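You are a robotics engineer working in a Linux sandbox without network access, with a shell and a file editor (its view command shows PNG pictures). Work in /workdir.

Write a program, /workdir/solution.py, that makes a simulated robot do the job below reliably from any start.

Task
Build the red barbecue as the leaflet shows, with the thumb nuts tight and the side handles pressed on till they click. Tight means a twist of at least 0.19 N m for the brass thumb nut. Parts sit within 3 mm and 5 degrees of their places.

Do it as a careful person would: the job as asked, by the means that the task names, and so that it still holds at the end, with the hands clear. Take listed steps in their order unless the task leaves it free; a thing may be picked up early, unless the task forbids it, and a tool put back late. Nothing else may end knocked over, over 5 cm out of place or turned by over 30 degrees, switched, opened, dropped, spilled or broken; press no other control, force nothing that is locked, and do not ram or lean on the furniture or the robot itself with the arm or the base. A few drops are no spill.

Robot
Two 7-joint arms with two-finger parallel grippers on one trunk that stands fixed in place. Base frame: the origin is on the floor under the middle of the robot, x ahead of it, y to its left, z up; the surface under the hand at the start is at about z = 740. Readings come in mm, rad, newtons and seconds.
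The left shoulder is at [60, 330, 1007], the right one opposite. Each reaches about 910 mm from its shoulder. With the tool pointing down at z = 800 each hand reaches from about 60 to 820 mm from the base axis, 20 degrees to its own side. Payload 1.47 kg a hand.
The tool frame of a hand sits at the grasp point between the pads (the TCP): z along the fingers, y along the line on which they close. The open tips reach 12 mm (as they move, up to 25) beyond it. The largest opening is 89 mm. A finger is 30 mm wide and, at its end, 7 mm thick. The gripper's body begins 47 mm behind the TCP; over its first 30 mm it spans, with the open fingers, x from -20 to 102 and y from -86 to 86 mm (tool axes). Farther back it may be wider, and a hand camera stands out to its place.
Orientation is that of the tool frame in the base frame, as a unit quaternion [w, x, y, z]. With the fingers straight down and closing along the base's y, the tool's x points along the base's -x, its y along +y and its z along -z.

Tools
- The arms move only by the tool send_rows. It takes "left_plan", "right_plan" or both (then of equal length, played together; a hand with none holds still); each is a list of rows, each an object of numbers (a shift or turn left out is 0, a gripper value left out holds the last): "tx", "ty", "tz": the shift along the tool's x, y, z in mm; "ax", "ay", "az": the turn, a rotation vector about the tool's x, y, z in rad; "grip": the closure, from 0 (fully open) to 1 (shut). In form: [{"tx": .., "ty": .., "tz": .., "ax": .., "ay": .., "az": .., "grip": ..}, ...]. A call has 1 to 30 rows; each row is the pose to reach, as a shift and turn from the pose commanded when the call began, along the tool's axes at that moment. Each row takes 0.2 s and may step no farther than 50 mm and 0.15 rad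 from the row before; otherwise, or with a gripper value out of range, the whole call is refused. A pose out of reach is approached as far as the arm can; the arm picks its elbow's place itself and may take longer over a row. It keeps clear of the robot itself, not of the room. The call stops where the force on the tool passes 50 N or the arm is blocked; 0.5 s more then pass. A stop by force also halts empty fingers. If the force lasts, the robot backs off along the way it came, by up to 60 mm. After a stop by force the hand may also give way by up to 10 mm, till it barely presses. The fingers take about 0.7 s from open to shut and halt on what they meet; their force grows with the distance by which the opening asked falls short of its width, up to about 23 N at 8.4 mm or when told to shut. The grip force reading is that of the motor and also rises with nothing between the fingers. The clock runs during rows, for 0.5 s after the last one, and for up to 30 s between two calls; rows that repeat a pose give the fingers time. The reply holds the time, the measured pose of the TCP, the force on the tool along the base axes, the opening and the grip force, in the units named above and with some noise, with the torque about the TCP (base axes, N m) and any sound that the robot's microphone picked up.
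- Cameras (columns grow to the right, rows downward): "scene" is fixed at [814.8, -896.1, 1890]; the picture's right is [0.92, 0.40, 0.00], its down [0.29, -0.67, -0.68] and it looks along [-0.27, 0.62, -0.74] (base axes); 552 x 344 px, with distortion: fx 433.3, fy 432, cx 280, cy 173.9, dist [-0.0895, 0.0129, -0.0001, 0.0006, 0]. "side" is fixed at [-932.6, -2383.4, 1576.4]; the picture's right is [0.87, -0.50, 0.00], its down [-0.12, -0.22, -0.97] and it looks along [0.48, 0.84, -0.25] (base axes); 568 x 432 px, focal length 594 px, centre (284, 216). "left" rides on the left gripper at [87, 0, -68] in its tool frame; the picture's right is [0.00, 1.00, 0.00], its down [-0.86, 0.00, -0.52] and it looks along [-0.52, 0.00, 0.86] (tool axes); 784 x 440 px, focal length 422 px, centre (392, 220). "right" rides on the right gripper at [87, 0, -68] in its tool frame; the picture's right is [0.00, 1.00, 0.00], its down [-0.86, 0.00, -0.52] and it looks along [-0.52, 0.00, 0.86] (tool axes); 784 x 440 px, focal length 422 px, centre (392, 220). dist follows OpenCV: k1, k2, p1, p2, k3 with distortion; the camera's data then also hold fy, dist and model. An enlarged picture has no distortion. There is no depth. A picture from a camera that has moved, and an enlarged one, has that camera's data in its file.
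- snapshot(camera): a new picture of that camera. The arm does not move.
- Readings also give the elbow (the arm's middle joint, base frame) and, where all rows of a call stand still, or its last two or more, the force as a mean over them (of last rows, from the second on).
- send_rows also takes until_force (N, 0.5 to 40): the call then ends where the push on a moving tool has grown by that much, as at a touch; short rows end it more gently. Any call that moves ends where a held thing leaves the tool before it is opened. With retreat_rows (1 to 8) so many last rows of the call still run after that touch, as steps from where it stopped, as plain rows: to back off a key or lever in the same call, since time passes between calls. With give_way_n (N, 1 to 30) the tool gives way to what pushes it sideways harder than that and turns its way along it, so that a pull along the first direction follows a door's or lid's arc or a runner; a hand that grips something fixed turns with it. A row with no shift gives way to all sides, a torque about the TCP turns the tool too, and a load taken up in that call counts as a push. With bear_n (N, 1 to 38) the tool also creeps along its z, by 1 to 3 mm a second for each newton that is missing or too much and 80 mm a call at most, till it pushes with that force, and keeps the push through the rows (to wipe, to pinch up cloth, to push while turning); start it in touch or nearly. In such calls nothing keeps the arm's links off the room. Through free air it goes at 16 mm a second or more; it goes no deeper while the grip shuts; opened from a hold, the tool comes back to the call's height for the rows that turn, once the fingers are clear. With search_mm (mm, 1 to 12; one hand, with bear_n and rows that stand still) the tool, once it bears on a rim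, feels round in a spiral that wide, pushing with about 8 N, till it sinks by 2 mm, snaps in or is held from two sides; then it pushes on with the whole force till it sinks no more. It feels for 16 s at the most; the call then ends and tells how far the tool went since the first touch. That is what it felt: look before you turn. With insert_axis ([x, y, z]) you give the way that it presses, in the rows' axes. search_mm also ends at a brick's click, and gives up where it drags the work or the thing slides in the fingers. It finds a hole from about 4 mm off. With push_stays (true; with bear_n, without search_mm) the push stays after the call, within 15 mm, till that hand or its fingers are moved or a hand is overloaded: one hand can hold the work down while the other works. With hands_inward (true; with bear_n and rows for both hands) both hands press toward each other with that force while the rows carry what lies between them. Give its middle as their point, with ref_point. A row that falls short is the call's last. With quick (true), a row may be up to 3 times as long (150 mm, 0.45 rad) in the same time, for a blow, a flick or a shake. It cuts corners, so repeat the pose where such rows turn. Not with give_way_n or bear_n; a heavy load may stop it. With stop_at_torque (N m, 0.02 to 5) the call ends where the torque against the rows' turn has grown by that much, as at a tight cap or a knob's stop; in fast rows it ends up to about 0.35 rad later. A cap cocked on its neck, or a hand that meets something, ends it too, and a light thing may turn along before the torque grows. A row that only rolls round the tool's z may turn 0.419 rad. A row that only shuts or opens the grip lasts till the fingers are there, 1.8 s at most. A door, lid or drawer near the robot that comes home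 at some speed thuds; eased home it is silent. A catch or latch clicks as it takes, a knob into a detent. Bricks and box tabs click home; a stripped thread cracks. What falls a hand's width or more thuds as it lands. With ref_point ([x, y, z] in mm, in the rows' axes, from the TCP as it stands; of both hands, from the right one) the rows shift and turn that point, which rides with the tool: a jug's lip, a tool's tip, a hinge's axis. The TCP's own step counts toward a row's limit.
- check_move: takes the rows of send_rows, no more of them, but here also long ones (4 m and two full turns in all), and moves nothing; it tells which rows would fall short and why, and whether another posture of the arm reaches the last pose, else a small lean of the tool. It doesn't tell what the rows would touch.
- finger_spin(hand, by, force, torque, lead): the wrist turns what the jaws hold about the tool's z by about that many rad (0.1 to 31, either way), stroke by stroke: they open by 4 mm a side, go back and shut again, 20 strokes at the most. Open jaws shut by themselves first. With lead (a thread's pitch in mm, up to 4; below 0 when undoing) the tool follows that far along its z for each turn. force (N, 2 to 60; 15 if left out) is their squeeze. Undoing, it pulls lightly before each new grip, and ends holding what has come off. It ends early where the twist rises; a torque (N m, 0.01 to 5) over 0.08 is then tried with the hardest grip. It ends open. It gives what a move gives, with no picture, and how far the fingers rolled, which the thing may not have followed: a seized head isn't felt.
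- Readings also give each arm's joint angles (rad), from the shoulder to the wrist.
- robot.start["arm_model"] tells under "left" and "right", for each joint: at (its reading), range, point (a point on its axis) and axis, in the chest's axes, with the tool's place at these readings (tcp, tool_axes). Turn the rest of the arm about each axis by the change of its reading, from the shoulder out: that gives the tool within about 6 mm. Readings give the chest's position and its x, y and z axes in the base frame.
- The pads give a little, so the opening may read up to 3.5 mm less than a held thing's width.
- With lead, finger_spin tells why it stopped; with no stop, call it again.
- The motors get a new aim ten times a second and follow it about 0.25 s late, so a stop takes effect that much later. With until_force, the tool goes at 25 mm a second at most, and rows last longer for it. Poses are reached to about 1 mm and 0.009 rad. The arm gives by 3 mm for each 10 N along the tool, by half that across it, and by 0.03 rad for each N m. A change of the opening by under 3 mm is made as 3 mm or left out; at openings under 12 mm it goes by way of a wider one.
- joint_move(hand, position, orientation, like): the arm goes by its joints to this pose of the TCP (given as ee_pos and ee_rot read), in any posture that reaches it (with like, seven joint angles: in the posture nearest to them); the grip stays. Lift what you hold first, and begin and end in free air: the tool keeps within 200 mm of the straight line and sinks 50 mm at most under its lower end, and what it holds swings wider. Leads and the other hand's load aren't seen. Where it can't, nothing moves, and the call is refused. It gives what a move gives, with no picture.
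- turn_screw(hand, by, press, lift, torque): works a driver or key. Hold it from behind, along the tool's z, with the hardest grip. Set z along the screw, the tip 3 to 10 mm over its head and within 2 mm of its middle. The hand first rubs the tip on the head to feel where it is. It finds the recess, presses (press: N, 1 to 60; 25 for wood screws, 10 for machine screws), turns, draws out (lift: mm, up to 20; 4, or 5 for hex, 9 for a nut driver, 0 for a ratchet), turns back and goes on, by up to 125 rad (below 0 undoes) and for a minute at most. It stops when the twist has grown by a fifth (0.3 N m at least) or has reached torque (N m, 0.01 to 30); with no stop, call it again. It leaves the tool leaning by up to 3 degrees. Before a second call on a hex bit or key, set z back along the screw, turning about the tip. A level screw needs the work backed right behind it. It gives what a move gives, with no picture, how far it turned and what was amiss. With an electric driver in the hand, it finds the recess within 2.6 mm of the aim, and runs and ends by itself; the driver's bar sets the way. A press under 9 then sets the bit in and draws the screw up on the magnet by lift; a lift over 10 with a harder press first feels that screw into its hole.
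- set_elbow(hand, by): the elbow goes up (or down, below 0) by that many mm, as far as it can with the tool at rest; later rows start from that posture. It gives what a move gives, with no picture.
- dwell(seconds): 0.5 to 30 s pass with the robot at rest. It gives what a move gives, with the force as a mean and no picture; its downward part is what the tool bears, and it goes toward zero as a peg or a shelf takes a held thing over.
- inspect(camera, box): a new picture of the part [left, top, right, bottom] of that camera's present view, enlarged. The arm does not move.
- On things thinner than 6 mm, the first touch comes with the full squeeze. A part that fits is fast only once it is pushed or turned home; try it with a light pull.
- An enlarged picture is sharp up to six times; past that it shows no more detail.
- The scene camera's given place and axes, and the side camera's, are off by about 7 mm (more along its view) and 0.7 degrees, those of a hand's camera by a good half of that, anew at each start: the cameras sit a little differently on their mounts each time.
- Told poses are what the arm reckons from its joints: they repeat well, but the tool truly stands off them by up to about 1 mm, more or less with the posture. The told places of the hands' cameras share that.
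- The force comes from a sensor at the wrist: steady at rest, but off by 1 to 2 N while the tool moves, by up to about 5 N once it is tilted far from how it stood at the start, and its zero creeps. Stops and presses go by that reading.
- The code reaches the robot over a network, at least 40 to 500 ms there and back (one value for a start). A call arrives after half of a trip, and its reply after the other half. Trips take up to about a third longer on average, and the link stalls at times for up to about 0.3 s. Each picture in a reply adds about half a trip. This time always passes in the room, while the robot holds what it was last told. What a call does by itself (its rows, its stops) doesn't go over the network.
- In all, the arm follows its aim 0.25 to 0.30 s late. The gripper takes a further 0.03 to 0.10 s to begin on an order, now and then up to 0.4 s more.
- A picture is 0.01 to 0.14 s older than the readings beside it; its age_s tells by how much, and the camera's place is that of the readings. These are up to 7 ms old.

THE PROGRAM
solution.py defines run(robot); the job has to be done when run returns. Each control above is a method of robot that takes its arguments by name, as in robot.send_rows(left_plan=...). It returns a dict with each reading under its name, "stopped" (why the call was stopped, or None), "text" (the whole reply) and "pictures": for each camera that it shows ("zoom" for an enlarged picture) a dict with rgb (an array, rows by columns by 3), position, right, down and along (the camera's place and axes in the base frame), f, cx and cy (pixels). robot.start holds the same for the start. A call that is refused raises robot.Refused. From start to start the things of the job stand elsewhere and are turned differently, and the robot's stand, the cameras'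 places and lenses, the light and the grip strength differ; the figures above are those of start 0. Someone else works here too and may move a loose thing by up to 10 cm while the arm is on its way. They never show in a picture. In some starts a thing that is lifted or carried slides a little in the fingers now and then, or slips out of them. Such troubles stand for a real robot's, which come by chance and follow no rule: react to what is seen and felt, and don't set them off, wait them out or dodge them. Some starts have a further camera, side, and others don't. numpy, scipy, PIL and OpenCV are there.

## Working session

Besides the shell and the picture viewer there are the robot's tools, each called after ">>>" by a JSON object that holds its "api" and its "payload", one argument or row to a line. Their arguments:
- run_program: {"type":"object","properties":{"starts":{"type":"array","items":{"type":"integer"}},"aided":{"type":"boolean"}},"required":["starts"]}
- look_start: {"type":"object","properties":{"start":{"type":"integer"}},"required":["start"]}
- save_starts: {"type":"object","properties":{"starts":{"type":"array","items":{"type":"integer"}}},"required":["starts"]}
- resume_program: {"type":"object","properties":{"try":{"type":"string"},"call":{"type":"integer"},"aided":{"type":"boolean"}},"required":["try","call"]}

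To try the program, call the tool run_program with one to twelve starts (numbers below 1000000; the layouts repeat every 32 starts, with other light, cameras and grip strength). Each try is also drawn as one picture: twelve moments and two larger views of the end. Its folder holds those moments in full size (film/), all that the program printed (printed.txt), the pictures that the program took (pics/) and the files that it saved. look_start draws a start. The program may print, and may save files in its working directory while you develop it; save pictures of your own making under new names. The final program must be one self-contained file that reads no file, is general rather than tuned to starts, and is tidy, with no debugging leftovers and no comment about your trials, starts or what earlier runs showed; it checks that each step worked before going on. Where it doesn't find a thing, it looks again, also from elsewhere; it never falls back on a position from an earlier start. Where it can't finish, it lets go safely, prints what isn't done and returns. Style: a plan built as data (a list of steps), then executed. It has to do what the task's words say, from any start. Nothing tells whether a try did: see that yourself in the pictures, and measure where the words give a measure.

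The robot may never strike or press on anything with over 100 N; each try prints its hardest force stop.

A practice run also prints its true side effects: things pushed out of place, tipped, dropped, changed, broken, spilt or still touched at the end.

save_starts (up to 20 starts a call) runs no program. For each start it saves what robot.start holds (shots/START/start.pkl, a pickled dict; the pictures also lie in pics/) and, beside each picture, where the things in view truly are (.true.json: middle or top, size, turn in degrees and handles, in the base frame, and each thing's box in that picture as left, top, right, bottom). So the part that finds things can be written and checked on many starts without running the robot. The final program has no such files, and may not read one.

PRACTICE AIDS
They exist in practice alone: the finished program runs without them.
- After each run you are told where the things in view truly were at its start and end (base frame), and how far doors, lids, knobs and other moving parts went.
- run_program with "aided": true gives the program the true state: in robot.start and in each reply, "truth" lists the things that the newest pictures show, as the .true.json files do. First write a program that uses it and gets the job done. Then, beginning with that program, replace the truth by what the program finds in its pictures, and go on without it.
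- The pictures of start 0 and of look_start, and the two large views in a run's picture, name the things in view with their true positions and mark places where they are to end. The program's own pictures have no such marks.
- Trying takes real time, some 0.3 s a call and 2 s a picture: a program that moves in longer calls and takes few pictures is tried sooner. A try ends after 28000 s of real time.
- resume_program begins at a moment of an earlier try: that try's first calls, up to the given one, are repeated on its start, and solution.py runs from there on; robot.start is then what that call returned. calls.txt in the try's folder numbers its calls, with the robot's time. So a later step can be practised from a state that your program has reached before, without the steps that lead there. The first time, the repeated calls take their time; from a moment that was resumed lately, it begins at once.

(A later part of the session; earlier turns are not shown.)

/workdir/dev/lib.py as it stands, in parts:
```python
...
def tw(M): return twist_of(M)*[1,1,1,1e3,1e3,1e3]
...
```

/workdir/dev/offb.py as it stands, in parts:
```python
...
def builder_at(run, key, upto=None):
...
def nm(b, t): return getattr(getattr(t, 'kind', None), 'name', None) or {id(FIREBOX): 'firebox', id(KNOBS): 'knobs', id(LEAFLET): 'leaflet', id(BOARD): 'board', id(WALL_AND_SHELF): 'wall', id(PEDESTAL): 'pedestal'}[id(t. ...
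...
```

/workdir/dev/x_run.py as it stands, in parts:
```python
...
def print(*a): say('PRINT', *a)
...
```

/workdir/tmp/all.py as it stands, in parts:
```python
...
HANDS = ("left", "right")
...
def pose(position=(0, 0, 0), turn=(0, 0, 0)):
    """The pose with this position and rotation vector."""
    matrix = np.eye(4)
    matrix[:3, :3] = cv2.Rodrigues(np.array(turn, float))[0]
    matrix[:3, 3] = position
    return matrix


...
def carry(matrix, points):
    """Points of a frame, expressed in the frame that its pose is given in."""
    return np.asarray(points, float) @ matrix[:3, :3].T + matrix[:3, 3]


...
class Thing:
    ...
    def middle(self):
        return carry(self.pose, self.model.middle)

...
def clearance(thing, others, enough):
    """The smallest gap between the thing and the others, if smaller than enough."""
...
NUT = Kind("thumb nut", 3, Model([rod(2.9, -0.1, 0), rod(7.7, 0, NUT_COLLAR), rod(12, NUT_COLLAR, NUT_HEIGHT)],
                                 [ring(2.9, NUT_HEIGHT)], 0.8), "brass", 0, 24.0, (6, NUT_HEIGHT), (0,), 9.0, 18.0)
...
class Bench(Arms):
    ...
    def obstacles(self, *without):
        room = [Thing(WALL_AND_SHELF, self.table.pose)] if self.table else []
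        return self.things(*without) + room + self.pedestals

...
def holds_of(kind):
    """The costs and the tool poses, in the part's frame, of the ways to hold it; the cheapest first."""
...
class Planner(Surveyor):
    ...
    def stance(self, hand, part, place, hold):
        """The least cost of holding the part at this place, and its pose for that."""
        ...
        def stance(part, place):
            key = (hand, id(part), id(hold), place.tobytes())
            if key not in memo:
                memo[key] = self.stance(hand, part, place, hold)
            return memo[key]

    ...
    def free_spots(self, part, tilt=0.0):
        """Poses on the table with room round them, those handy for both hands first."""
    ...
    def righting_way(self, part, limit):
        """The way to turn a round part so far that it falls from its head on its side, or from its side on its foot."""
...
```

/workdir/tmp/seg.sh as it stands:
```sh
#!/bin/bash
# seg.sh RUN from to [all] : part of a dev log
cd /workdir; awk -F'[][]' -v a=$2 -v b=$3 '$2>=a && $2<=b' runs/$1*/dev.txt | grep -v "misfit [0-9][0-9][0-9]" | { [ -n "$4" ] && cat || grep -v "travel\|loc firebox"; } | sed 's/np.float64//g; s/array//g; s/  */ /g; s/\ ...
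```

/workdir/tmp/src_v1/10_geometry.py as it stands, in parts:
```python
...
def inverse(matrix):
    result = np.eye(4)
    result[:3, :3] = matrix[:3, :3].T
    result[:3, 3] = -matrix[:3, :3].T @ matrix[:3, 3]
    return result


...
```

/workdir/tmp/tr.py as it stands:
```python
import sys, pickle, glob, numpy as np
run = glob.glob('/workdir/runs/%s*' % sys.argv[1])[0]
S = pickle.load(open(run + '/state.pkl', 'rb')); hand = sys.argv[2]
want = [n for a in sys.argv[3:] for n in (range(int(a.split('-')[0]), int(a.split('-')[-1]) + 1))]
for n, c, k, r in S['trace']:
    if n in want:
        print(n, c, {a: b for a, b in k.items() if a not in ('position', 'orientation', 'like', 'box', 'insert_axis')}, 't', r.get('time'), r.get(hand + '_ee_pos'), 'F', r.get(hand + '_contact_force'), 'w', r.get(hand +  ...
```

```bash
cd /workdir; tmp/seg.sh 044_start300 618 740 all | cut -c1-190
```

```text
[621] loc firebox [620] 0.67/0.67 moved [-0.2 -0.2 0. -0. 0. -0.2]
[621] loc firebox [621] 0.58/0.56 moved [-0.8 1.7 0. -0. 0. 0.7]
[621] loc side handle [620, 621] 0.69/0.59 moved [0.3 0.5 0.3 1.8 -0.4 0.9]
[621] misfit 0.7 [0.3 0.5 0.3 1.8 -0.4 0.9]
[621] misfit 0.6 [0.3 0.5 0.3 1.8 -0.4 0.9]
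[621] === STEP 16 grease cup t 1728 cpu 140 real 2142
[621] WAY right cost 0.31 lean 0.00 from [698. -269. 740.] tilt 0.00 to [455. -121. 787.] direct
[623] travel left [228. 10. 1123.] err [0.14 0. ] q [0.7 -1.1 0.5 2.7 -0.1 0.6 0.7]
[626] travel right [698. -269. 835.] err [0.43 0. ] q [0.1 0.7 0. 1.4 -0. 1. 0.1]
[627] loc grease cup [627] 0.79/0.78 moved [0.6 0.9 0.9 0.2 2.4 -9.4]
[631] took F [0. 0.5 -0.1] w 42.9
[632] send_rows stopped: stopped in row 2 (right hand): the held thing left the tool | 
[632] === TROUBLE the right arm was stopped on its way: stopped in row 2 (right hand): the held thing left the tool; the commanded pose is now the measured one t 1750 cpu 142 real 2167
[632] PRINT Trying again, because the right arm was stopped on its way: stopped in row 2 (right hand): the held thing left the tool; the commanded pose is now the measured one.
[636] travel left [541. 78. 1114.] err [0.61 0. ] q [0.8 0.3 -0.2 1.2 -0.3 1.7 1.8]
[637] loc firebox [637] 0.65/0.54 moved [-0.6 0.1 0. -0. 0. -1.5]
[638] travel right [653. -265. 1054.] err [0.38 0. ] q [0.6 0.6 -0.5 1.1 -0.1 1.6 1.7]
[640] travel right [672. -431. 1057.] err [0.25 0. ] q [0. 0.6 -0.3 0.9 0.1 1.6 1.9]
[642] travel right [567. -150. 1172.] err [0.91 0. ] q [0.5 -0.1 -0.2 1.7 0.1 1.2 -0.2]
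[644] travel right [812. -325. 1024.] err [1.47 0. ] q [-0.4 1. 0.6 0.7 0.1 1.2 -1.2]
[647] travel right [433. -123. 1142.] err [1.01 0. ] q [-0.1 -0.7 0.5 2.3 0.1 0.8 0.5]
[648] review lost []
[649] travel right [670. -203. 963.] err [0.38 0. ] q [0.2 0.3 0. 1.8 -0.2 0.7 0.3]
[651] travel right [725. -327. 929.] err [0.44 0. ] q [-0.4 0.8 0.4 1. 0.3 1.4 1.4]
[653] travel right [617. -265. 929.] err [0.32 0. ] q [-0.3 0.1 0.4 2.2 0.5 0.4 2.3]
[654] any way up 0.62/0.60 tilt 3.14
[654] CONFIRM grease cup True [650, 652, 654] from [725. -203. 761.] to [725. -203. 763.] tilt 3.14 cpu 5
[654] missing []
[654] LOOKED AGAIN grease cup missing [] cpu 150
[654] === STEP 16 grease cup t 1791 cpu 150 real 2220
[654] WAY right cost 2.94 lean -0.20 from [725. -203. 784.] tilt 3.14 to [221. -172. 772.] direct
[655] travel left [364. -101. 983.] err [0.98 0.01] q [0.5 0.3 0.3 1.7 0.4 1.3 1.2]
[659] travel right [725. -205. 840.] err [0.71 0. ] q [0.1 0.8 0.1 1.3 0.2 1. 1.7]
[660] loc grease cup [660] 0.59/0.54 moved [0.9 0.1 -0.3 2. 1.3 -1.5]
[664] took F [0.3 -0.1 -0.7] w 43.5
[668] travel right [210. -171. 878.] err [0.57 0. ] q [2.6 -0.7 -0.7 3.1 -1.2 1.8 2.5]
[671] loc firebox [669] 0.68/0.63 moved [0.4 0.4 -0. -0. -0. 7.3]
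[671] loc firebox [671] 0.00/0.00 moved [0. 0. -0. 0. 0. 0.]
[671] loc grease cup [669, 671] 0.61/0.60 moved [2.4 -0.4 -1.6 -0.1 -28.3 -0.9]
[676] loc firebox [675] 0.00/0.00 moved [0. 0. 0. -0. -0. -0.]
[676] loc firebox [676] 0.00/0.00 moved [0. 0. 0. -0. -0. -0.]
[676] === TROUBLE the firebox isn't where it was t 1857 cpu 168 real 2317
[676] PRINT Trying again, because the firebox isn't where it was.
[681] travel right [726. -202. 830.] err [0.49 0. ] q [0. 0.8 0.2 1.3 0. 0.9 2.1]
[688] travel left [540. 78. 1114.] err [0.84 0. ] q [0.8 0.3 -0.2 1.3 -0.3 1.7 1.8]
[689] loc firebox [689] 0.65/0.55 moved [-0.4 -0.5 0. -0. 0. -6.5]
[690] travel right [691. -335. 1054.] err [0.9 0. ] q [-0.4 0.7 0.5 0.9 0.1 1.6 -1.6]
[693] travel right [567. -111. 1172.] err [0.75 0. ] q [0.1 -0. 0.3 1.6 0.1 1.2 -0.2]
[695] travel right [760. -170. 1024.] err [0.6 0. ] q [0.9 0.6 -0.7 1.4 -0.1 0.8 0.9]
[697] travel right [452. -194. 1142.] err [0.34 0. ] q [0.6 -0.7 -0.2 2.4 -0.1 0.7 -0.1]
[698] review lost []
[699] travel right [669. -200. 963.] err [0.57 0.01] q [0.4 0.3 -0.2 1.8 -0. 0.7 0.3]
[701] travel right [724. -324. 929.] err [0.61 0. ] q [-0.4 0.8 0.4 1. 0.3 1.4 1.4]
[703] travel right [617. -262. 929.] err [1.06 0. ] q [-0.2 0.1 0.3 2.2 0.5 0.4 2.3]
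[704] any way up 0.63/0.63 tilt 3.14
[704] CONFIRM grease cup True [700, 702, 704] from [724. -200. 761.] to [725. -200. 763.] tilt 3.14 cpu 4
[704] missing []
[704] LOOKED AGAIN grease cup missing [] cpu 175
[704] === STEP 16 grease cup t 1918 cpu 175 real 2384
[704] WAY right cost 3.13 lean 0.70 from [725. -200. 784.] tilt 3.14 to [221. -172. 772.] direct
[705] travel left [364. -101. 983.] err [0.74 0.01] q [0.5 0.3 0.3 1.7 0.4 1.3 1.2]
[708] travel right [721. -203. 842.] err [0.25 0. ] q [-0.4 0.7 0.6 2. -0.1 -0. -0.5]
[709] loc grease cup [709] 0.46/0.45 moved [2.5 1. -0.1 -0.2 1.3 7. ]
[713] took F [-0.1 -0.4 -2. ] w 43.5
[717] travel right [209. -169. 881.] err [0.57 0. ] q [1.7 -0.6 -0.2 2.9 -0.8 1.3 -1.5]
[720] loc firebox [718] 0.64/0.52 moved [-1.2 1.7 0. -0. -0. 0.6]
[720] loc firebox [720] 0.00/0.00 moved [0. 0. 0. -0. -0. 0.]
[720] loc grease cup [718, 720] 0.62/0.58 moved [0.7 0. -3.8 -8.6 29.5 -17.3]
[725] loc firebox [724] 0.54/0.60 moved [0.2 -1.6 -0. 0. -0. 5.3]
[725] loc firebox [725] 0.00/0.00 moved [0. -0. 0. -0. -0. -0.]
[725] loc grease cup [724, 725] 0.58/0.52 moved [-2. 0.1 0. -0.2 -4.1 -0.2]
[725] misfit 4.4 [-3.8 2.8 -0.6 4.9 -4.7 0. ]
[730] send_rows stopped: None | the right tool went since the first touch: [0.0, -3.0, 0.0] ('right', ([2.1, 2.6, 5.7]), (778.0))
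[732] loc firebox [731] 0.46/0.51 moved [-0.2 -0.6 -0. 0. -0. -0.3]
[732] loc firebox [732] 0.00/0.00 moved [0. 0. 0. -0. -0. 0.]
[732] === TROUBLE the firebox isn't where it was t 2006 cpu 187 real 2491
[732] PRINT Trying again, because the firebox isn't where it was.
[737] travel right [726. -200. 832.] err [0.74 0. ] q [-0.4 0.7 0.6 1.9 -0. 0. -0.6]
```

```bash
cd /workdir; tmp/seg.sh 044_start307 245 470 | grep -v "T \[" | grep -v "misfit" | cut -c1-170 | head -90; tmp/seg.sh 044_start307 700 820 | grep -v misfit | cut -c1-200 | tail -22
```

```text
[245] loc thumb nut [244, 245] 0.83/0.82 moved [-0.6 -0.3 -0.6 -0. -0.1 0. ]
[245] === STEP 4 middle thumb nut t 697 cpu 109 real 972
[245] WAY right cost 1.03 lean 0.20 from [302. -500. 740.] tilt 0.00 to [725. -0. 799.] direct
[251] loc thumb nut [251] 0.83/0.82 moved [-0.2 0.4 0. 0. -0.2 2.8]
[255] took F [-0.2 0.5 -0.3] w 24.4
[256] send_rows stopped: stopped in row 2 (right hand): the held thing left the tool | 
[256] === TROUBLE the right arm was stopped on its way: stopped in row 2 (right hand): the held thing left the tool; the commanded pose is now the measured one t 719 cpu 
[256] PRINT Trying again, because the right arm was stopped on its way: stopped in row 2 (right hand): the held thing left the tool; the commanded pose is now the measure
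[257] send_rows stopped: None | heard: thud
[258] send_rows stopped: None | heard: thud, thud
[267] review lost []
[271] fit_nut 0.37/0.29 [528.4 -581.4 861.9] tilt 1.60
[271] CONFIRM thumb nut False [269, 271] from [519. -581. 874.] to [519. -581. 874.] tilt 0.00 cpu 2
[275] fit_nut 0.23/0.08 [529. -653. 856.9] tilt 2.19
[275] CONFIRM thumb nut False [273, 275] from [516. -669. 846.] to [516. -669. 846.] tilt 0.00 cpu 2
[279] fit_nut 0.31/0.27 [516.2 -622.3 865.6] tilt 1.58
[279] CONFIRM thumb nut False [277, 279] from [518. -627. 859.] to [518. -627. 859.] tilt 0.00 cpu 2
[283] fit_nut 0.29/0.24 [531.1 -516.9 902.1] tilt 2.33
[283] CONFIRM thumb nut False [281, 283] from [521. -536. 886.] to [521. -536. 886.] tilt 0.00 cpu 3
[283] missing [('thumb nut', 1)]
[313] review lost []
[317] fit_nut 0.38/0.21 [476.2 178.1 841.4] tilt 2.61
[317] CONFIRM thumb nut False [315, 317] from [490. 183. 803.] to [490. 183. 803.] tilt 0.00 cpu 4
[321] fit_nut 0.28/0.21 [512.3 -649.4 861.6] tilt 1.49
[321] CONFIRM thumb nut False [319, 321] from [519. -648. 853.] to [519. -648. 853.] tilt 0.00 cpu 3
[321] missing [('thumb nut', 1)]
[353] review lost []
[353] missing [('thumb nut', 1)]
[353] LOOKED AGAIN thumb nut missing [('thumb nut', 1)] cpu 140
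[353] === STEP 4 middle thumb nut t 896 cpu 140 real 1217
[353] WAY right cost 1.10 lean -0.20 from [407. -538. 754.] tilt 0.00 to [724. 0. 799.] direct
[359] loc thumb nut [359] 0.82/0.80 moved [-0.9 0.1 -0.8 -0.6 -0.3 0.6]
[363] took F [0. 0.4 -0.1] w 24.8
[367] loc thumb nut [366, 367] 0.77/0.74 moved [-0.9 -1.2 0.2 1. 14.9 -0.9]
[372] loc thumb nut [371, 372] 0.82/0.78 moved [0.2 0.7 0.3 -0. 12.3 -0. ]
[374] thread None F [0.7 -0.4 0.7] w 24.8 837.0
[411] send_rows stopped: stopped in row 16 (right hand): the torque grew by the amount asked | ('T', [-0.18, -0.01, -0.07], ([0.9, 2.4, -0.4]), 24.8)
[414] send_rows stopped: stopped in row 4 (right hand): the torque grew by the amount asked | ('T', [-0.1, 0.05, -0.13], ([0.5, 1.6, 0.1]), 23.9)
[418] screwed F [0.3 0.8 0.3] w 28.8 t 1199.3
[421] loc thumb nut [420, 421] 0.79/0.78 moved [0.7 0.1 -0.8 -0.3 -0.2 -0. ]
[421] === STEP 5 right thumb nut t 1202 cpu 144 real 1664
[421] === TROUBLE no thumb nut is to be seen t 1202 cpu 144 real 1664
[421] PRINT Trying again, because no thumb nut is to be seen.
[423] send_rows stopped: None | right hand out of reach, approached as far as the arm can: row 9 (row 9: the arm is stretched; short by 6.0 mm and 0.0 rad)
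[438] review lost []
[442] fit_nut 0.00/0.00 [642. -3. 737.7] tilt 0.00
[442] CONFIRM thumb nut False [440, 442] from [642. -3. 748.] to [642. -3. 748.] tilt 0.00 cpu 3
[446] fit_nut 0.40/0.24 [478.6 178.4 811. ] tilt 1.57
[446] CONFIRM thumb nut False [444, 446] from [492. 182. 813.] to [492. 182. 813.] tilt 0.00 cpu 5
[450] fit_nut 0.83/0.82 [490.9 153.3 779.5] tilt 1.58
[450] CONFIRM thumb nut True [448, 450] from [478. 180. 760.] to [499. 153. 779.] tilt 1.58 cpu 4
[450] missing []
[450] LOOKED AGAIN thumb nut missing [] cpu 159
[450] === STEP 5 right thumb nut t 1264 cpu 159 real 1751
[450] === TROUBLE no hand can take a thumb nut to its place t 1264 cpu 188 real 1795
[450] PRINT Trying again, because no hand can take a thumb nut to its place.
[461] review lost []
[465] fit_nut 0.49/0.38 [482.9 176.2 793.3] tilt 0.77
[465] CONFIRM thumb nut True [463, 465] from [489. 183. 798.] to [488. 177. 799.] tilt 0.77 cpu 5
[465] missing []
[465] LOOKED AGAIN thumb nut missing [] cpu 196
[465] === STEP 5 right thumb nut t 1319 cpu 196 real 1858
[465] === TROUBLE no hand can take a thumb nut to its place t 1319 cpu 241 real 1927
[465] PRINT Trying again, because no hand can take a thumb nut to its place.
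[713] === STEP 5 right thumb nut t 1994 cpu 530 real 2999
[713] === TROUBLE no hand can take a thumb nut to its place t 1994 cpu 556 real 3025
[713] PRINT Trying again, because no hand can take a thumb nut to its place.
[726] review lost []
[730] fit_nut 0.43/0.32 [483.6 168.5 805.2] tilt 1.62
[730] CONFIRM thumb nut False [728, 730] from [489. 183. 803.] to [489. 183. 803.] tilt 0.00 cpu 4
[734] fit_nut 0.33/0.16 [474.1 173.6 797.7] tilt 2.18
[734] CONFIRM thumb nut False [732, 734] from [483. 180. 758.] to [483. 180. 758.] tilt 0.00 cpu 3
[738] fit_nut 0.40/0.32 [496.6 172.4 845. ] tilt 2.38
[738] CONFIRM thumb nut False [736, 738] from [494. 185. 853.] to [494. 185. 853.] tilt 0.00 cpu 4
[742] fit_nut 0.42/0.30 [496.5 182. 892.5] tilt 0.76
[742] CONFIRM thumb nut False [740, 742] from [516. 179. 880.] to [516. 179. 880.] tilt 0.00 cpu 3
[742] missing [('thumb nut', 1)]
[773] review lost []
[773] missing [('thumb nut', 1)]
[807] review lost []
[807] missing [('thumb nut', 1)]
[807] LOOKED AGAIN thumb nut missing [('thumb nut', 1)] cpu 588
[807] PRINT Stopping, because the right thumb nut wasn't fitted in many tries.
[807] === END t 2197 cpu 588 real 3250
[809] PRINT Not done: right thumb nut, left flame channel, right flame channel, left heat tent, middle heat tent, right heat tent, right grate, middle grate, left grate, left side handle, right side h
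[809] memory 418
```

```bash
cd /workdir; ls runs/044_start307/film | tr '\n' ' '; cat tmp/pics.py; python3 - <<'E'
import cv2, glob, numpy as np
fs = sorted(glob.glob('/workdir/runs/044_start307/film/*.png'))
ims = [cv2.imread(f) for f in fs[-2:]]
print([i.shape for i in ims])
cv2.imwrite('/workdir/tmp/a.png', np.hstack([cv2.resize(i, (int(i.shape[1] * 600 / i.shape[0]), 600), interpolation=cv2.INTER_CUBIC) for i in ims]))
E
tmp/seg.sh 044_start307 244 262 all | cut -c1-150 | grep -v misfit; python3 tmp/tr.py 044_start307 right 254-260
```

```text
00_0s.png 01_50s.png 02_126s.png 03_206s.png 04_344s.png 05_492s.png 06_774s.png 07_1013s.png 08_1260s.png 09_1580s.png 10_1848s.png 11_2210s.png """pics.py RUN n n n ... [w= c= g=]: raw pictures of a (clean) run by call number, as a mosaic"""
import sys, glob, os, cv2, json, numpy as np
run = glob.glob(f'/workdir/runs/{sys.argv[1]}*')[0]
calls = [int(l.split()[0]) for l in open(run + '/calls.txt') if l.split()[-1] in ('snapshot', 'inspect')]
files = sorted((f for f in glob.glob(run + '/pics/*.png') if not os.path.basename(f).startswith('000')), key=lambda f: int(os.path.basename(f).split('_')[0]))
FILE = dict(zip(calls, files))
if __name__ == '__main__':
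    ns = [a for a in sys.argv[2:] if '=' not in a]; opt = dict(a.split('=') for a in sys.argv[2:] if '=' in a)
    w = int(opt.get('w', 640)); cols = int(opt.get('c', 2)); ims = []
    for n in ns:
        f = FILE[int(n)]
        im = cv2.imread(f); im = cv2.resize(cv2.rotate(im, cv2.ROTATE_180), (w, w * 440 // 784), interpolation=cv2.INTER_AREA)
        im = np.uint8(255 * (im / 255.) ** float(opt.get('g', 0.7)))
        cv2.putText(im, n + ' ' + f.split('_')[-1][:-4], (5, 20), 0, 0.6, (0, 255, 255), 2); ims.append(im); print(n, json.load(open(f[:-3] + 'json'))['position'])
    while len(ims) % cols: ims.append(0 * ims[0])
    cv2.imwrite('/workdir/tmp/a.png', np.vstack([np.hstack(ims[i:i+cols]) for i in range(0, len(ims), cols)]))
    print(len(calls), len(files))
[(400, 640, 3), (400, 640, 3)]
[245] loc firebox [244] 0.60/0.55 moved [0.5 0.2 -0. -0. -0. -1.2]
[245] loc firebox [245] 0.72/0.71 moved [0.2 -0. -0. -0. 0. -0.6]
[245] loc thumb nut [244, 245] 0.83/0.82 moved [-0.6 -0.3 -0.6 -0. -0.1 0. ]
[245] === STEP 4 middle thumb nut t 697 cpu 109 real 972
[245] WAY right cost 1.03 lean 0.20 from [302. -500. 740.] tilt 0.00 to [725. -0. 799.] direct
[247] travel left [494. 133. 1113.] err [0.35 0. ] q [-0.6 -0.6 0.8 2.2 0.7 1. 2.6]
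[250] travel right [304. -500. 813.] err [0.43 0. ] q [-1.5 -0.3 1. 2.7 0.2 0.8 2.4]
[251] loc thumb nut [251] 0.83/0.82 moved [-0.2 0.4 0. 0. -0.2 2.8]
[255] took F [-0.2 0.5 -0.3] w 24.4
[256] send_rows stopped: stopped in row 2 (right hand): the held thing left the tool | 
[256] === TROUBLE the right arm was stopped on its way: stopped in row 2 (right hand): the held thing left the tool; the commanded pose is now the mea
[256] PRINT Trying again, because the right arm was stopped on its way: stopped in row 2 (right hand): the held thing left the tool; the commanded pos
[257] send_rows stopped: None | heard: thud
[258] send_rows stopped: None | heard: thud, thud
[260] travel left [596. 142. 1095.] err [1.34 0.01] q [0. 0.2 0.3 1.5 0.1 1.3 2.2]
[261] loc firebox [261] 0.66/0.63 moved [-0.4 0.4 -0. 0. -0. 0. ]
[262] travel right [316. -420. 1054.] err [0.28 0. ] q [-0.2 -1.1 -0.2 2.7 -0. 1.2 -0.3]
254 send_rows {} t 716.2 [304.3, -499.0, 773.1] F [-0.2, 0.5, 0.3] w 24.4 g 27.9  
255 send_rows {'until_force': 10} t 718.1 [304.2, -498.9, 793.1] F [-0.2, 0.5, -0.3] w 24.4 g 27.6  
256 send_rows {} t 719.4 [303.5, -499.8, 823.6] F [0.0, 0.0, 0.0] w 0.0 g 22.7 stopped in row 2 (right hand): the held thing left the tool; the comma 
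257 send_rows {} t 720.5 [303.5, -499.8, 823.5] F [-0.1, 0.2, 0.1] w 6.0 g 0.1  thud
258 send_rows {'until_force': 18} t 724.1 [303.7, -499.7, 883.3] F [-0.3, 0.6, 0.3] w 6.0 g 0.1  thud, thud
259 send_rows {} t 725.5 [303.7, -499.6, 883.3] F [-0.2, 0.6, 0.2] w 0.0 g 22.3  
260 joint_move {'hand': 'left'} t 727.4 [303.7, -499.9, 883.2] F [0.0, 0.5, 0.1] w 0.0 g 22.5  
```

View /workdir/tmp/a.png

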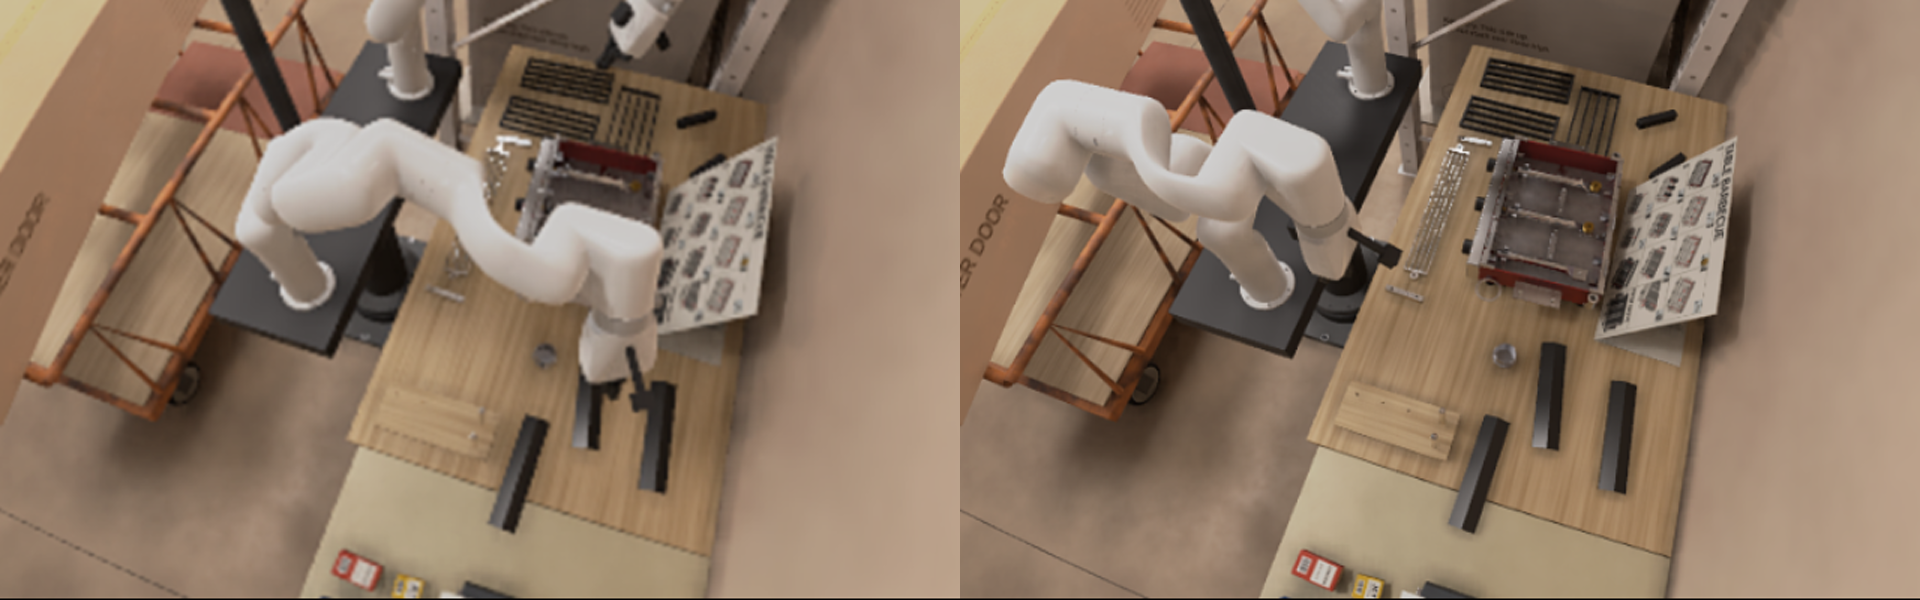

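```bash
cd /workdir; tmp/seg.sh 044_start304 340 530 | grep -v "T \[" | grep  "CONFIRM\|fit_nut\|WAY\|LOOKED" | cut -c1-150 | head -50; echo; tmp/seg.sh 044_start301 535 600 | grep -v misfit | cut -c1-170;  echo; tmp/seg.sh 044_start301 40 56 | grep -v misfit | cut -c1-170; tmp/seg.sh 044_start303 50 66 | grep -v misfit | cut -c1-170; grep -h CAL runs/044_*/dev.txt | sed 's/array//g; s/  */ /g' | cut -c1-170
```

```text
[370] fit_nut 0.66/0.67 [231.3 -289. 753.6] tilt 1.62
[370] CONFIRM thumb nut True [368, 370] from [239. -293. 752.] to [239. -292. 753.] tilt 1.62 cpu 4
[370] LOOKED AGAIN thumb nut missing [] cpu 119
[383] fit_nut 0.66/0.66 [231.4 -289.2 752.4] tilt 1.53
[383] CONFIRM thumb nut True [381, 383] from [239. -293. 753.] to [239. -292. 753.] tilt 1.53 cpu 3
[383] LOOKED AGAIN thumb nut missing [] cpu 132
[396] fit_nut 0.69/0.67 [231.4 -289.4 753.3] tilt 1.58
[396] CONFIRM thumb nut True [394, 396] from [239. -293. 754.] to [239. -292. 753.] tilt 1.58 cpu 4
[396] LOOKED AGAIN thumb nut missing [] cpu 145
[409] fit_nut 0.66/0.66 [231.2 -289.2 753.6] tilt 1.60
[409] CONFIRM thumb nut True [407, 409] from [239. -293. 753.] to [239. -292. 753.] tilt 1.60 cpu 4
[409] LOOKED AGAIN thumb nut missing [] cpu 159
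[422] fit_nut 0.67/0.66 [231.4 -289.2 753. ] tilt 1.56
[422] CONFIRM thumb nut True [420, 422] from [239. -293. 754.] to [239. -292. 753.] tilt 1.56 cpu 4
[422] LOOKED AGAIN thumb nut missing [] cpu 172
[435] fit_nut 0.66/0.68 [231.2 -289.1 753.7] tilt 1.61
[435] CONFIRM thumb nut True [433, 435] from [239. -293. 753.] to [239. -292. 753.] tilt 1.61 cpu 4
[435] LOOKED AGAIN thumb nut missing [] cpu 185
[448] fit_nut 0.65/0.67 [231.5 -289.2 753.7] tilt 1.60
[448] CONFIRM thumb nut True [446, 448] from [239. -293. 754.] to [239. -292. 754.] tilt 1.60 cpu 4
[448] LOOKED AGAIN thumb nut missing [] cpu 198
[461] fit_nut 0.67/0.63 [231.3 -289.2 753.5] tilt 1.58
[461] CONFIRM thumb nut True [459, 461] from [239. -293. 754.] to [239. -292. 753.] tilt 1.58 cpu 4
[461] LOOKED AGAIN thumb nut missing [] cpu 213
[474] fit_nut 0.68/0.65 [231.4 -289.3 753. ] tilt 1.55
[474] CONFIRM thumb nut True [472, 474] from [239. -293. 754.] to [239. -292. 753.] tilt 1.55 cpu 3
[474] LOOKED AGAIN thumb nut missing [] cpu 226
[487] fit_nut 0.67/0.69 [231.5 -289.3 753.6] tilt 1.58
[487] CONFIRM thumb nut True [485, 487] from [239. -293. 754.] to [239. -292. 754.] tilt 1.58 cpu 4
[487] LOOKED AGAIN thumb nut missing [] cpu 239
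[500] fit_nut 0.67/0.68 [231.3 -289.5 753.1] tilt 1.55
[500] CONFIRM thumb nut True [498, 500] from [239. -293. 753.] to [239. -292. 753.] tilt 1.55 cpu 4
[500] LOOKED AGAIN thumb nut missing [] cpu 254
[500] WAY right cost 5.74 lean -0.05 from [231. -289. 753.] tilt 1.55 to [244. -242. 742.] HALT
[518] fit_nut 0.77/0.78 [244.5 -241.4 739.8] tilt 0.00
[518] CONFIRM thumb nut True [516, 518] from [244. -244. 750.] to [244. -241. 748.] tilt 0.00 cpu 4
[518] WAY right cost 1.22 lean 0.20 from [244. -241. 740.] tilt 0.00 to [631. -1. 799.] direct

[535] loc heat tent [534, 535] 0.84/0.72 moved [-0.1 0.2 -0.1 -1.2 -0.9 0.4]
[539] loc heat tent [538, 539] 0.85/0.73 moved [-0.3 0.3 0.4 -1.9 0.1 -4.5]
[539] === STEP 9 middle heat tent t 1535 cpu 138 real 1906
[539] WAY right cost 0.70 lean 0.00 from [529. -311. 740.] tilt 0.00 to [539. 126. 821.] direct
[545] loc heat tent [545] 0.90/0.90 moved [0.1 -0.2 1. -0. -1.3 -0.4]
[549] took F [-0.1 0.4 -2. ] w 54.0
[554] loc heat tent [553, 554] 0.87/0.80 moved [-1.3 0. -0.3 -1.8 3.5 -2.9]
[559] loc heat tent [558, 559] 0.87/0.79 moved [1. -0.6 0.3 1.5 -3.5 -0.4]
[563] loc heat tent [562, 563] 0.89/0.82 moved [0.7 0.1 0.5 -0.7 0.1 0.9]
[563] === STEP 10 right heat tent t 1572 cpu 142 real 1957
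[563] === TROUBLE no hand can take a heat tent to its place t 1572 cpu 142 real 1958
[563] PRINT Trying again, because no hand can take a heat tent to its place.
[577] review lost []
[583] any way up 0.88/0.59 tilt 0.00
[583] CONFIRM heat tent True [579, 581, 583] from [850. -274. 750.] to [849. -274. 750.] tilt 0.00 cpu 6
[583] missing []
[583] LOOKED AGAIN heat tent missing [] cpu 152
[583] === STEP 10 right heat tent t 1605 cpu 152 real 2008
[583] WAY right cost 1.77 lean 0.50 from [849. -274. 740.] tilt 0.00 to [759. -430. 740.] DRAG
[586] loc heat tent [586] 0.89/0.88 moved [0.1 0.3 0.1 -0.8 3.8 0.4]
[591] === STEP 10 right heat tent t 1633 cpu 154 real 2036
[591] WAY right cost 0.22 lean 0.00 from [759. -430. 740.] tilt 0.00 to [537. 9. 821.] direct
[596] loc heat tent [596] 0.89/0.89 moved [3.9 3.4 0.5 0.6 -0.8 -14.9]
[600] took F [0. 0.3 -1.8] w 54.0

[43] missing []
[43] === STEP 0 left burner t 79 cpu 34 real 192
[43] WAY left cost 0.88 lean -0.20 from [234. -151. 740.] tilt 0.00 to [626. 241. 796.] direct
[51] loc burner [51] 0.74/0.72 moved [-1.3 -0.7 1.5 0.5 -0.7 -4.1]
[53] === TROUBLE the fingers met something on their way round the burner t 120 cpu 36 real 231
[53] PRINT Trying again, because the fingers met something on their way round the burner.
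[55] missing []
[55] === STEP 0 left burner t 122 cpu 39 real 232
[55] WAY left cost 0.95 lean -0.20 from [400. -214. 740.] tilt 0.00 to [621. 210. 796.] direct
[63] loc burner [63] 0.54/0.53 moved [-0.3 -0.6 0.7 0.7 0.3 -1.5]
[65] === TROUBLE the fingers met something on their way round the burner t 172 cpu 42 real 280
[65] PRINT Trying again, because the fingers met something on their way round the burner.
[33] CAL True [(([-0. , -0.4]), ([-1.3, 0.6, -3.5, -0. , -2.7, 4.3])), (([0. , 0.4]), ([-1.3, -0.8, 2.5, 0.2, -0. , 8.1]))]
[37] CAL True [(([ 0.3, -0.3]), ([ 1. , -0.6, 5.8, 0.9, -3.7, -7.5])), (([-0.3, 0.3]), ([ 2.8, 0.3, 6.2, -9.7, -3.1, -8.7]))]
[36] CAL True [(([-0.5, 0.7]), ([-3.7, -4.7, -2.7, 4.4, -0.1, 8.7])), (([ 0.5, -0.7]), ([ 0. , 1.6, -5.1, 0.5, -8.9, 7.4]))]
[33] CAL True [(([-0.3, 0.2]), ([-2.1, -1.1, 5.5, -3.1, 3.8, -0.9])), (([ 0.3, -0.2]), ([ 7.2, -3.7, 0.2, 1.9, -2.2, -1.9]))]
[34] CAL True [(([ 0.4, -0.8]), ([-0.4, 3.2, 7.9, -2.3, 0.1, 0.9])), (([-0.4, 0.8]), ([ 3.2, 0.1, 1.7, 5. , -0.4, 0.7]))]
[38] CAL True [(([-0. , -0.2]), ([-2.4, -4.7, 2.3, -0.4, 5.9, -2.9])), (([0. , 0.2]), ([-2.1, 0.5, -0.1, 5.2, 4.9, -2.5]))]
[33] CAL True [(([-0.3, 0.8]), ([ 2.9, -0.5, -3.6, 3.3, -1. , -2.8])), (([ 0.3, -0.8]), ([ 0.2, 0.3, 2.7, -1.1, -2.2, 2.3]))]
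[32] CAL True [(([ 0. , -0.2]), ([ 3.3, 0.5, -3.7, -0.6, 2.7, -6.9])), (([-0. , 0.2]), ([ 6.4, -3.8, -5.7, 3.1, -5.7, 0.6]))]
[43] CAL True [(([ 0.4, -0.7]), ([ 0.3, -0.6, 0. , 3.6, -4.7, -2.9])), (([-0.4, 0.7]), ([ 2.1, -3.3, -2.1, -4.5, 6.1, 2.7]))]
[36] CAL True [(([-0.1, -0.3]), ([-4.1, -2.9, 8.7, 0.2, 0.7, 0.8])), (([0.1, 0.3]), ([-0.6, 0.2, 4.9, -4.2, 0.5, 2. ]))]
```

```bash
cd /workdir; python3 tmp/tr.py 044_start301 left 50-54 | cut -c1-200; tmp/seg.sh 044_start301 54 80 | grep -v misfit | cut -c1-170 | head -12; python3 tmp/tr.py 044_start303 left 62-66 | cut -c1-200; tmp/seg.sh 044_start303 66 100 | grep -v misfit | cut -c1-170 | head -12; grep -c "met something" runs/03[789]*/dev.txt runs/040*/dev.txt runs/042*/printed.txt | grep -v ":0"; cat tmp/show2.py; python3 tmp/show2.py 044_start301:51 044_start303:63
```

```text
50 send_rows {} t 116.4 [325.2, -165.2, 837.6] F [-0.3, -0.4, 0.3] w 27.9 g 0.1  
51 snapshot {'camera': 'left'} t None None F None w None g None  
52 send_rows {} t 117.9 [323.0, -165.8, 797.9] F [0.0, -0.3, 0.0] w 27.9 g 0.1  
53 send_rows {'until_force': 6} t 119.9 [323.4, -166.6, 781.7] F [-0.1, -0.2, 0.3] w 27.9 g 0.0 stopped in row 7 (left hand): the force on the tool changed by as much 
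54 send_rows {} t 120.9 [323.4, -166.6, 781.9] F [-0.3, -0.3, 0.6] w 34.0 g 0.1  
[69] review lost []
[75] any way up 0.61/0.54 tilt 0.00
[75] CONFIRM burner True [71, 73, 75] from [375. -145. 749.] to [374. -145. 749.] tilt 0.00 cpu 11
[75] missing []
[75] LOOKED AGAIN burner missing [] cpu 52
[75] === STEP 0 left burner t 161 cpu 52 real 297
[75] WAY left cost 1.26 lean 0.30 from [290. -130. 740.] tilt 0.00 to [626. 241. 796.] direct
62 send_rows {} t 167.6 [308.3, -218.6, 836.7] F [0.6, -0.3, -0.4] w 28.2 g 0.0  
63 snapshot {'camera': 'left'} t None None F None w None g None  
64 send_rows {} t 169.7 [307.3, -219.3, 796.7] F [0.4, -0.4, -0.8] w 28.2 g 0.0  
65 send_rows {'until_force': 6} t 171.6 [308.4, -219.5, 785.5] F [0.3, -0.3, 0.5] w 28.2 g 0.1 stopped in row 6 (left hand): the force on the tool changed by as much 
66 send_rows {} t 172.8 [307.3, -219.4, 785.6] F [0.5, -0.2, -0.6] w 33.9 g 0.1  
[78] review lost []
[84] any way up 0.69/0.65 tilt 0.00
[84] CONFIRM burner True [80, 82, 84] from [385. -202. 749.] to [385. -202. 749.] tilt 0.00 cpu 11
[84] missing []
[84] LOOKED AGAIN burner missing [] cpu 58
[84] === STEP 0 left burner t 210 cpu 58 real 345
[84] WAY left cost 1.25 lean 0.20 from [470. -198. 740.] tilt 0.00 to [621. 210. 796.] direct
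[94] loc burner [94] 0.69/0.66 moved [0. -0.6 1.3 0.6 1.7 1.3]
[98] took F [0.1 -0.4 -1.8] w 18.9
runs/037_start230/dev.txt:2
runs/037_start239/dev.txt:2
runs/037_start251/dev.txt:2
runs/037_start256/dev.txt:4
runs/038_start263/dev.txt:2
runs/038_start267/dev.txt:2
runs/039_start274/dev.txt:2
runs/039_start276/dev.txt:2
runs/040_start279/dev.txt:2
exec(open('/workdir/dev/lib.py').read())
# show2.py RUN:n ... : views with the last part fit that used them and the firebox of that fit
K={k.name:k for k in KINDS}; ims=[]; R={}
for a in sys.argv[1:]:
    run,n=a.split(':'); plain=n.endswith('p'); n=int(n.rstrip('p'))
    if run not in R: R[run]=load_run(run)
    S,W=R[run]; v=W[n]; im=v.rgb.copy()
    if not plain:
        t,views,bl,f=replay(S,W,n); t=t.at(f['pose']); fb=[b for b in bl if b.model is FIREBOX]
        im=draw(v,fb,bl+[t],im=im,col=(0,160,255)); im=draw(v,[t],bl,im=im)
    im=cv2.resize(im,(784,440)); cv2.putText(im,str(n),(5,20),0,.7,(255,255,0),2); ims.append(im)
while len(ims)%2: ims.append(ims[0]*0)
cv2.imwrite('/workdir/tmp/a.png',np.vstack([np.hstack(ims[i:i+2]) for i in range(0,len(ims),2)])[:,:,::-1])
```

View /workdir/tmp/a.png

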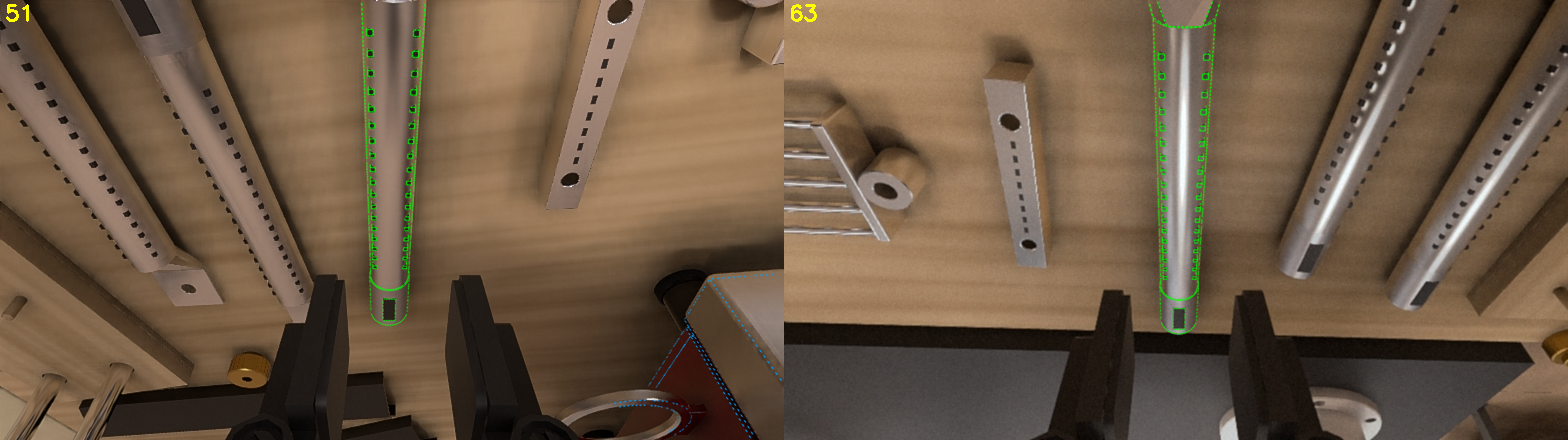

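```bash
cd /workdir; cat > tmp/s1.py <<'E'
exec(open('/workdir/dev/offb.py').read())
b = builder_at('044_start304', 370); nut = [p for p in b.parts if p.kind is NUT and not p.step][0]
print(tw(nut.pose), nut.pose[:3, 2], 'table', tw(b.table.pose), carry(inverse(b.table.pose), nut.middle()))
print([(nm(b, t), round(clearance(nut, [t], 80))) for t in b.obstacles(nut) if clearance(nut, [t], 80) < 80])
for hand in HANDS:
    ok = [(round(c, 2), round(np.arcsin(h[2, 0]), 2), round(b.stance(hand, nut, nut.pose, h)[0], 2)) for c, h in holds_of(NUT)]
    ok = [o for o in ok if np.isfinite(o[2])]; print(hand, len(ok), sorted(ok, key=lambda o: o[0] + o[2])[:12])
t0 = time.time(); w = b.righting_way(nut, 14); print(w.cost, time.time() - t0)
print([h[:3, 3].round() for h in itertools.islice(b.free_spots(nut, 0.26), 0, 32, 4)])
E
python3 tmp/s1.py; cat tmp/top.py | head -20; python3 tmp/show2.py 044_start304:368p 044_start304:370p
```

```text
[ 231.28 -288.97  753.61  254.98 1606.03 -346.77] [ 0.93 -0.37 -0.04] table [559.02 124.13 740.     0.     0.    -0.46] [-320.17 -416.21   13.25]
[('board', 4), ('pedestal', 75)]
left 3 [(np.float64(2.27), np.float64(1.1), np.float64(1.51)), (np.float64(2.23), np.float64(1.0), np.float64(1.56)), (np.float64(2.31), np.float64(1.2), np.float64(1.55))]
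right 44 [(np.float64(2.23), np.float64(1.0), np.float64(0.98)), (np.float64(2.27), np.float64(1.1), np.float64(0.97)), (np.float64(2.23), np.float64(-1.0), np.float64(1.05)), (np.float64(2.19), np.float64(-0.9), np.float64(1.16)), (np.float64(2.31), np.float64(1.2), np.float64(1.06)), (np.float64(2.27), np.float64(-1.1), np.float64(1.11)), (np.float64(2.31), np.float64(-1.2), np.float64(1.12)), (np.float64(2.35), np.float64(1.3), np.float64(1.25)), (np.float64(2.35), np.float64(-1.3), np.float64(1.3)), (np.float64(2.39), np.float64(1.4), np.float64(1.33)), (np.float64(2.18), np.float64(-1.44), np.float64(1.56)), (np.float64(2.39), np.float64(-1.4), np.float64(1.38))]
14 4.310296297073364
[array([ 242., -146.,  742.]), array([ 315., -121.,  742.]), array([ 290., -195.,  742.]), array([ 363., -170.,  742.]), array([ 242., -244.,  742.]), array([ 339., -244.,  742.]), array([ 438., -197.,  742.]), array([ 876., -121.,  742.])]
"""top.py RUN[:KEY] ... : plan view of the known things"""
exec(open('/workdir/dev/offb.py').read())
def plan_view(b, extra=(), s=0.8):
    im = np.full((int(850 * s), int(1400 * s), 3), 255, np.uint8); c = b.table.pose[:3, 3]
    def px(P): return np.c_[(c[1] + 700 - P[:, 1]) * s, (c[0] + 400 - P[:, 0]) * s].round().astype(np.int32)
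    for t in [b.table] + b.obstacles() + list(extra):
        col = (0, 0, 255) if t in extra else (0, 160, 200) if getattr(t, 'kind', None) is NUT else (0, 0, 0) if hasattr(t, 'kind') else (180, 120, 60)
        for so in t.model.solids: cv2.polylines(im, [cv2.convexHull(px(carry(t.pose, so.reshape(-1, 3))))], True, col, 1)
    return im
if __name__ == '__main__':
    ims = []
    for name in sys.argv[1:]:
        run, *key = name.split(':'); key = int(key[0]) if key else min(pickle.load(open(glob.glob(f'/workdir/runs/{run}*')[0] + '/ck.pkl', 'rb')))
        ims.append(plan_view(builder_at(run, key)))
    cv2.imwrite('/workdir/tmp/a.png', np.vstack(ims))
```

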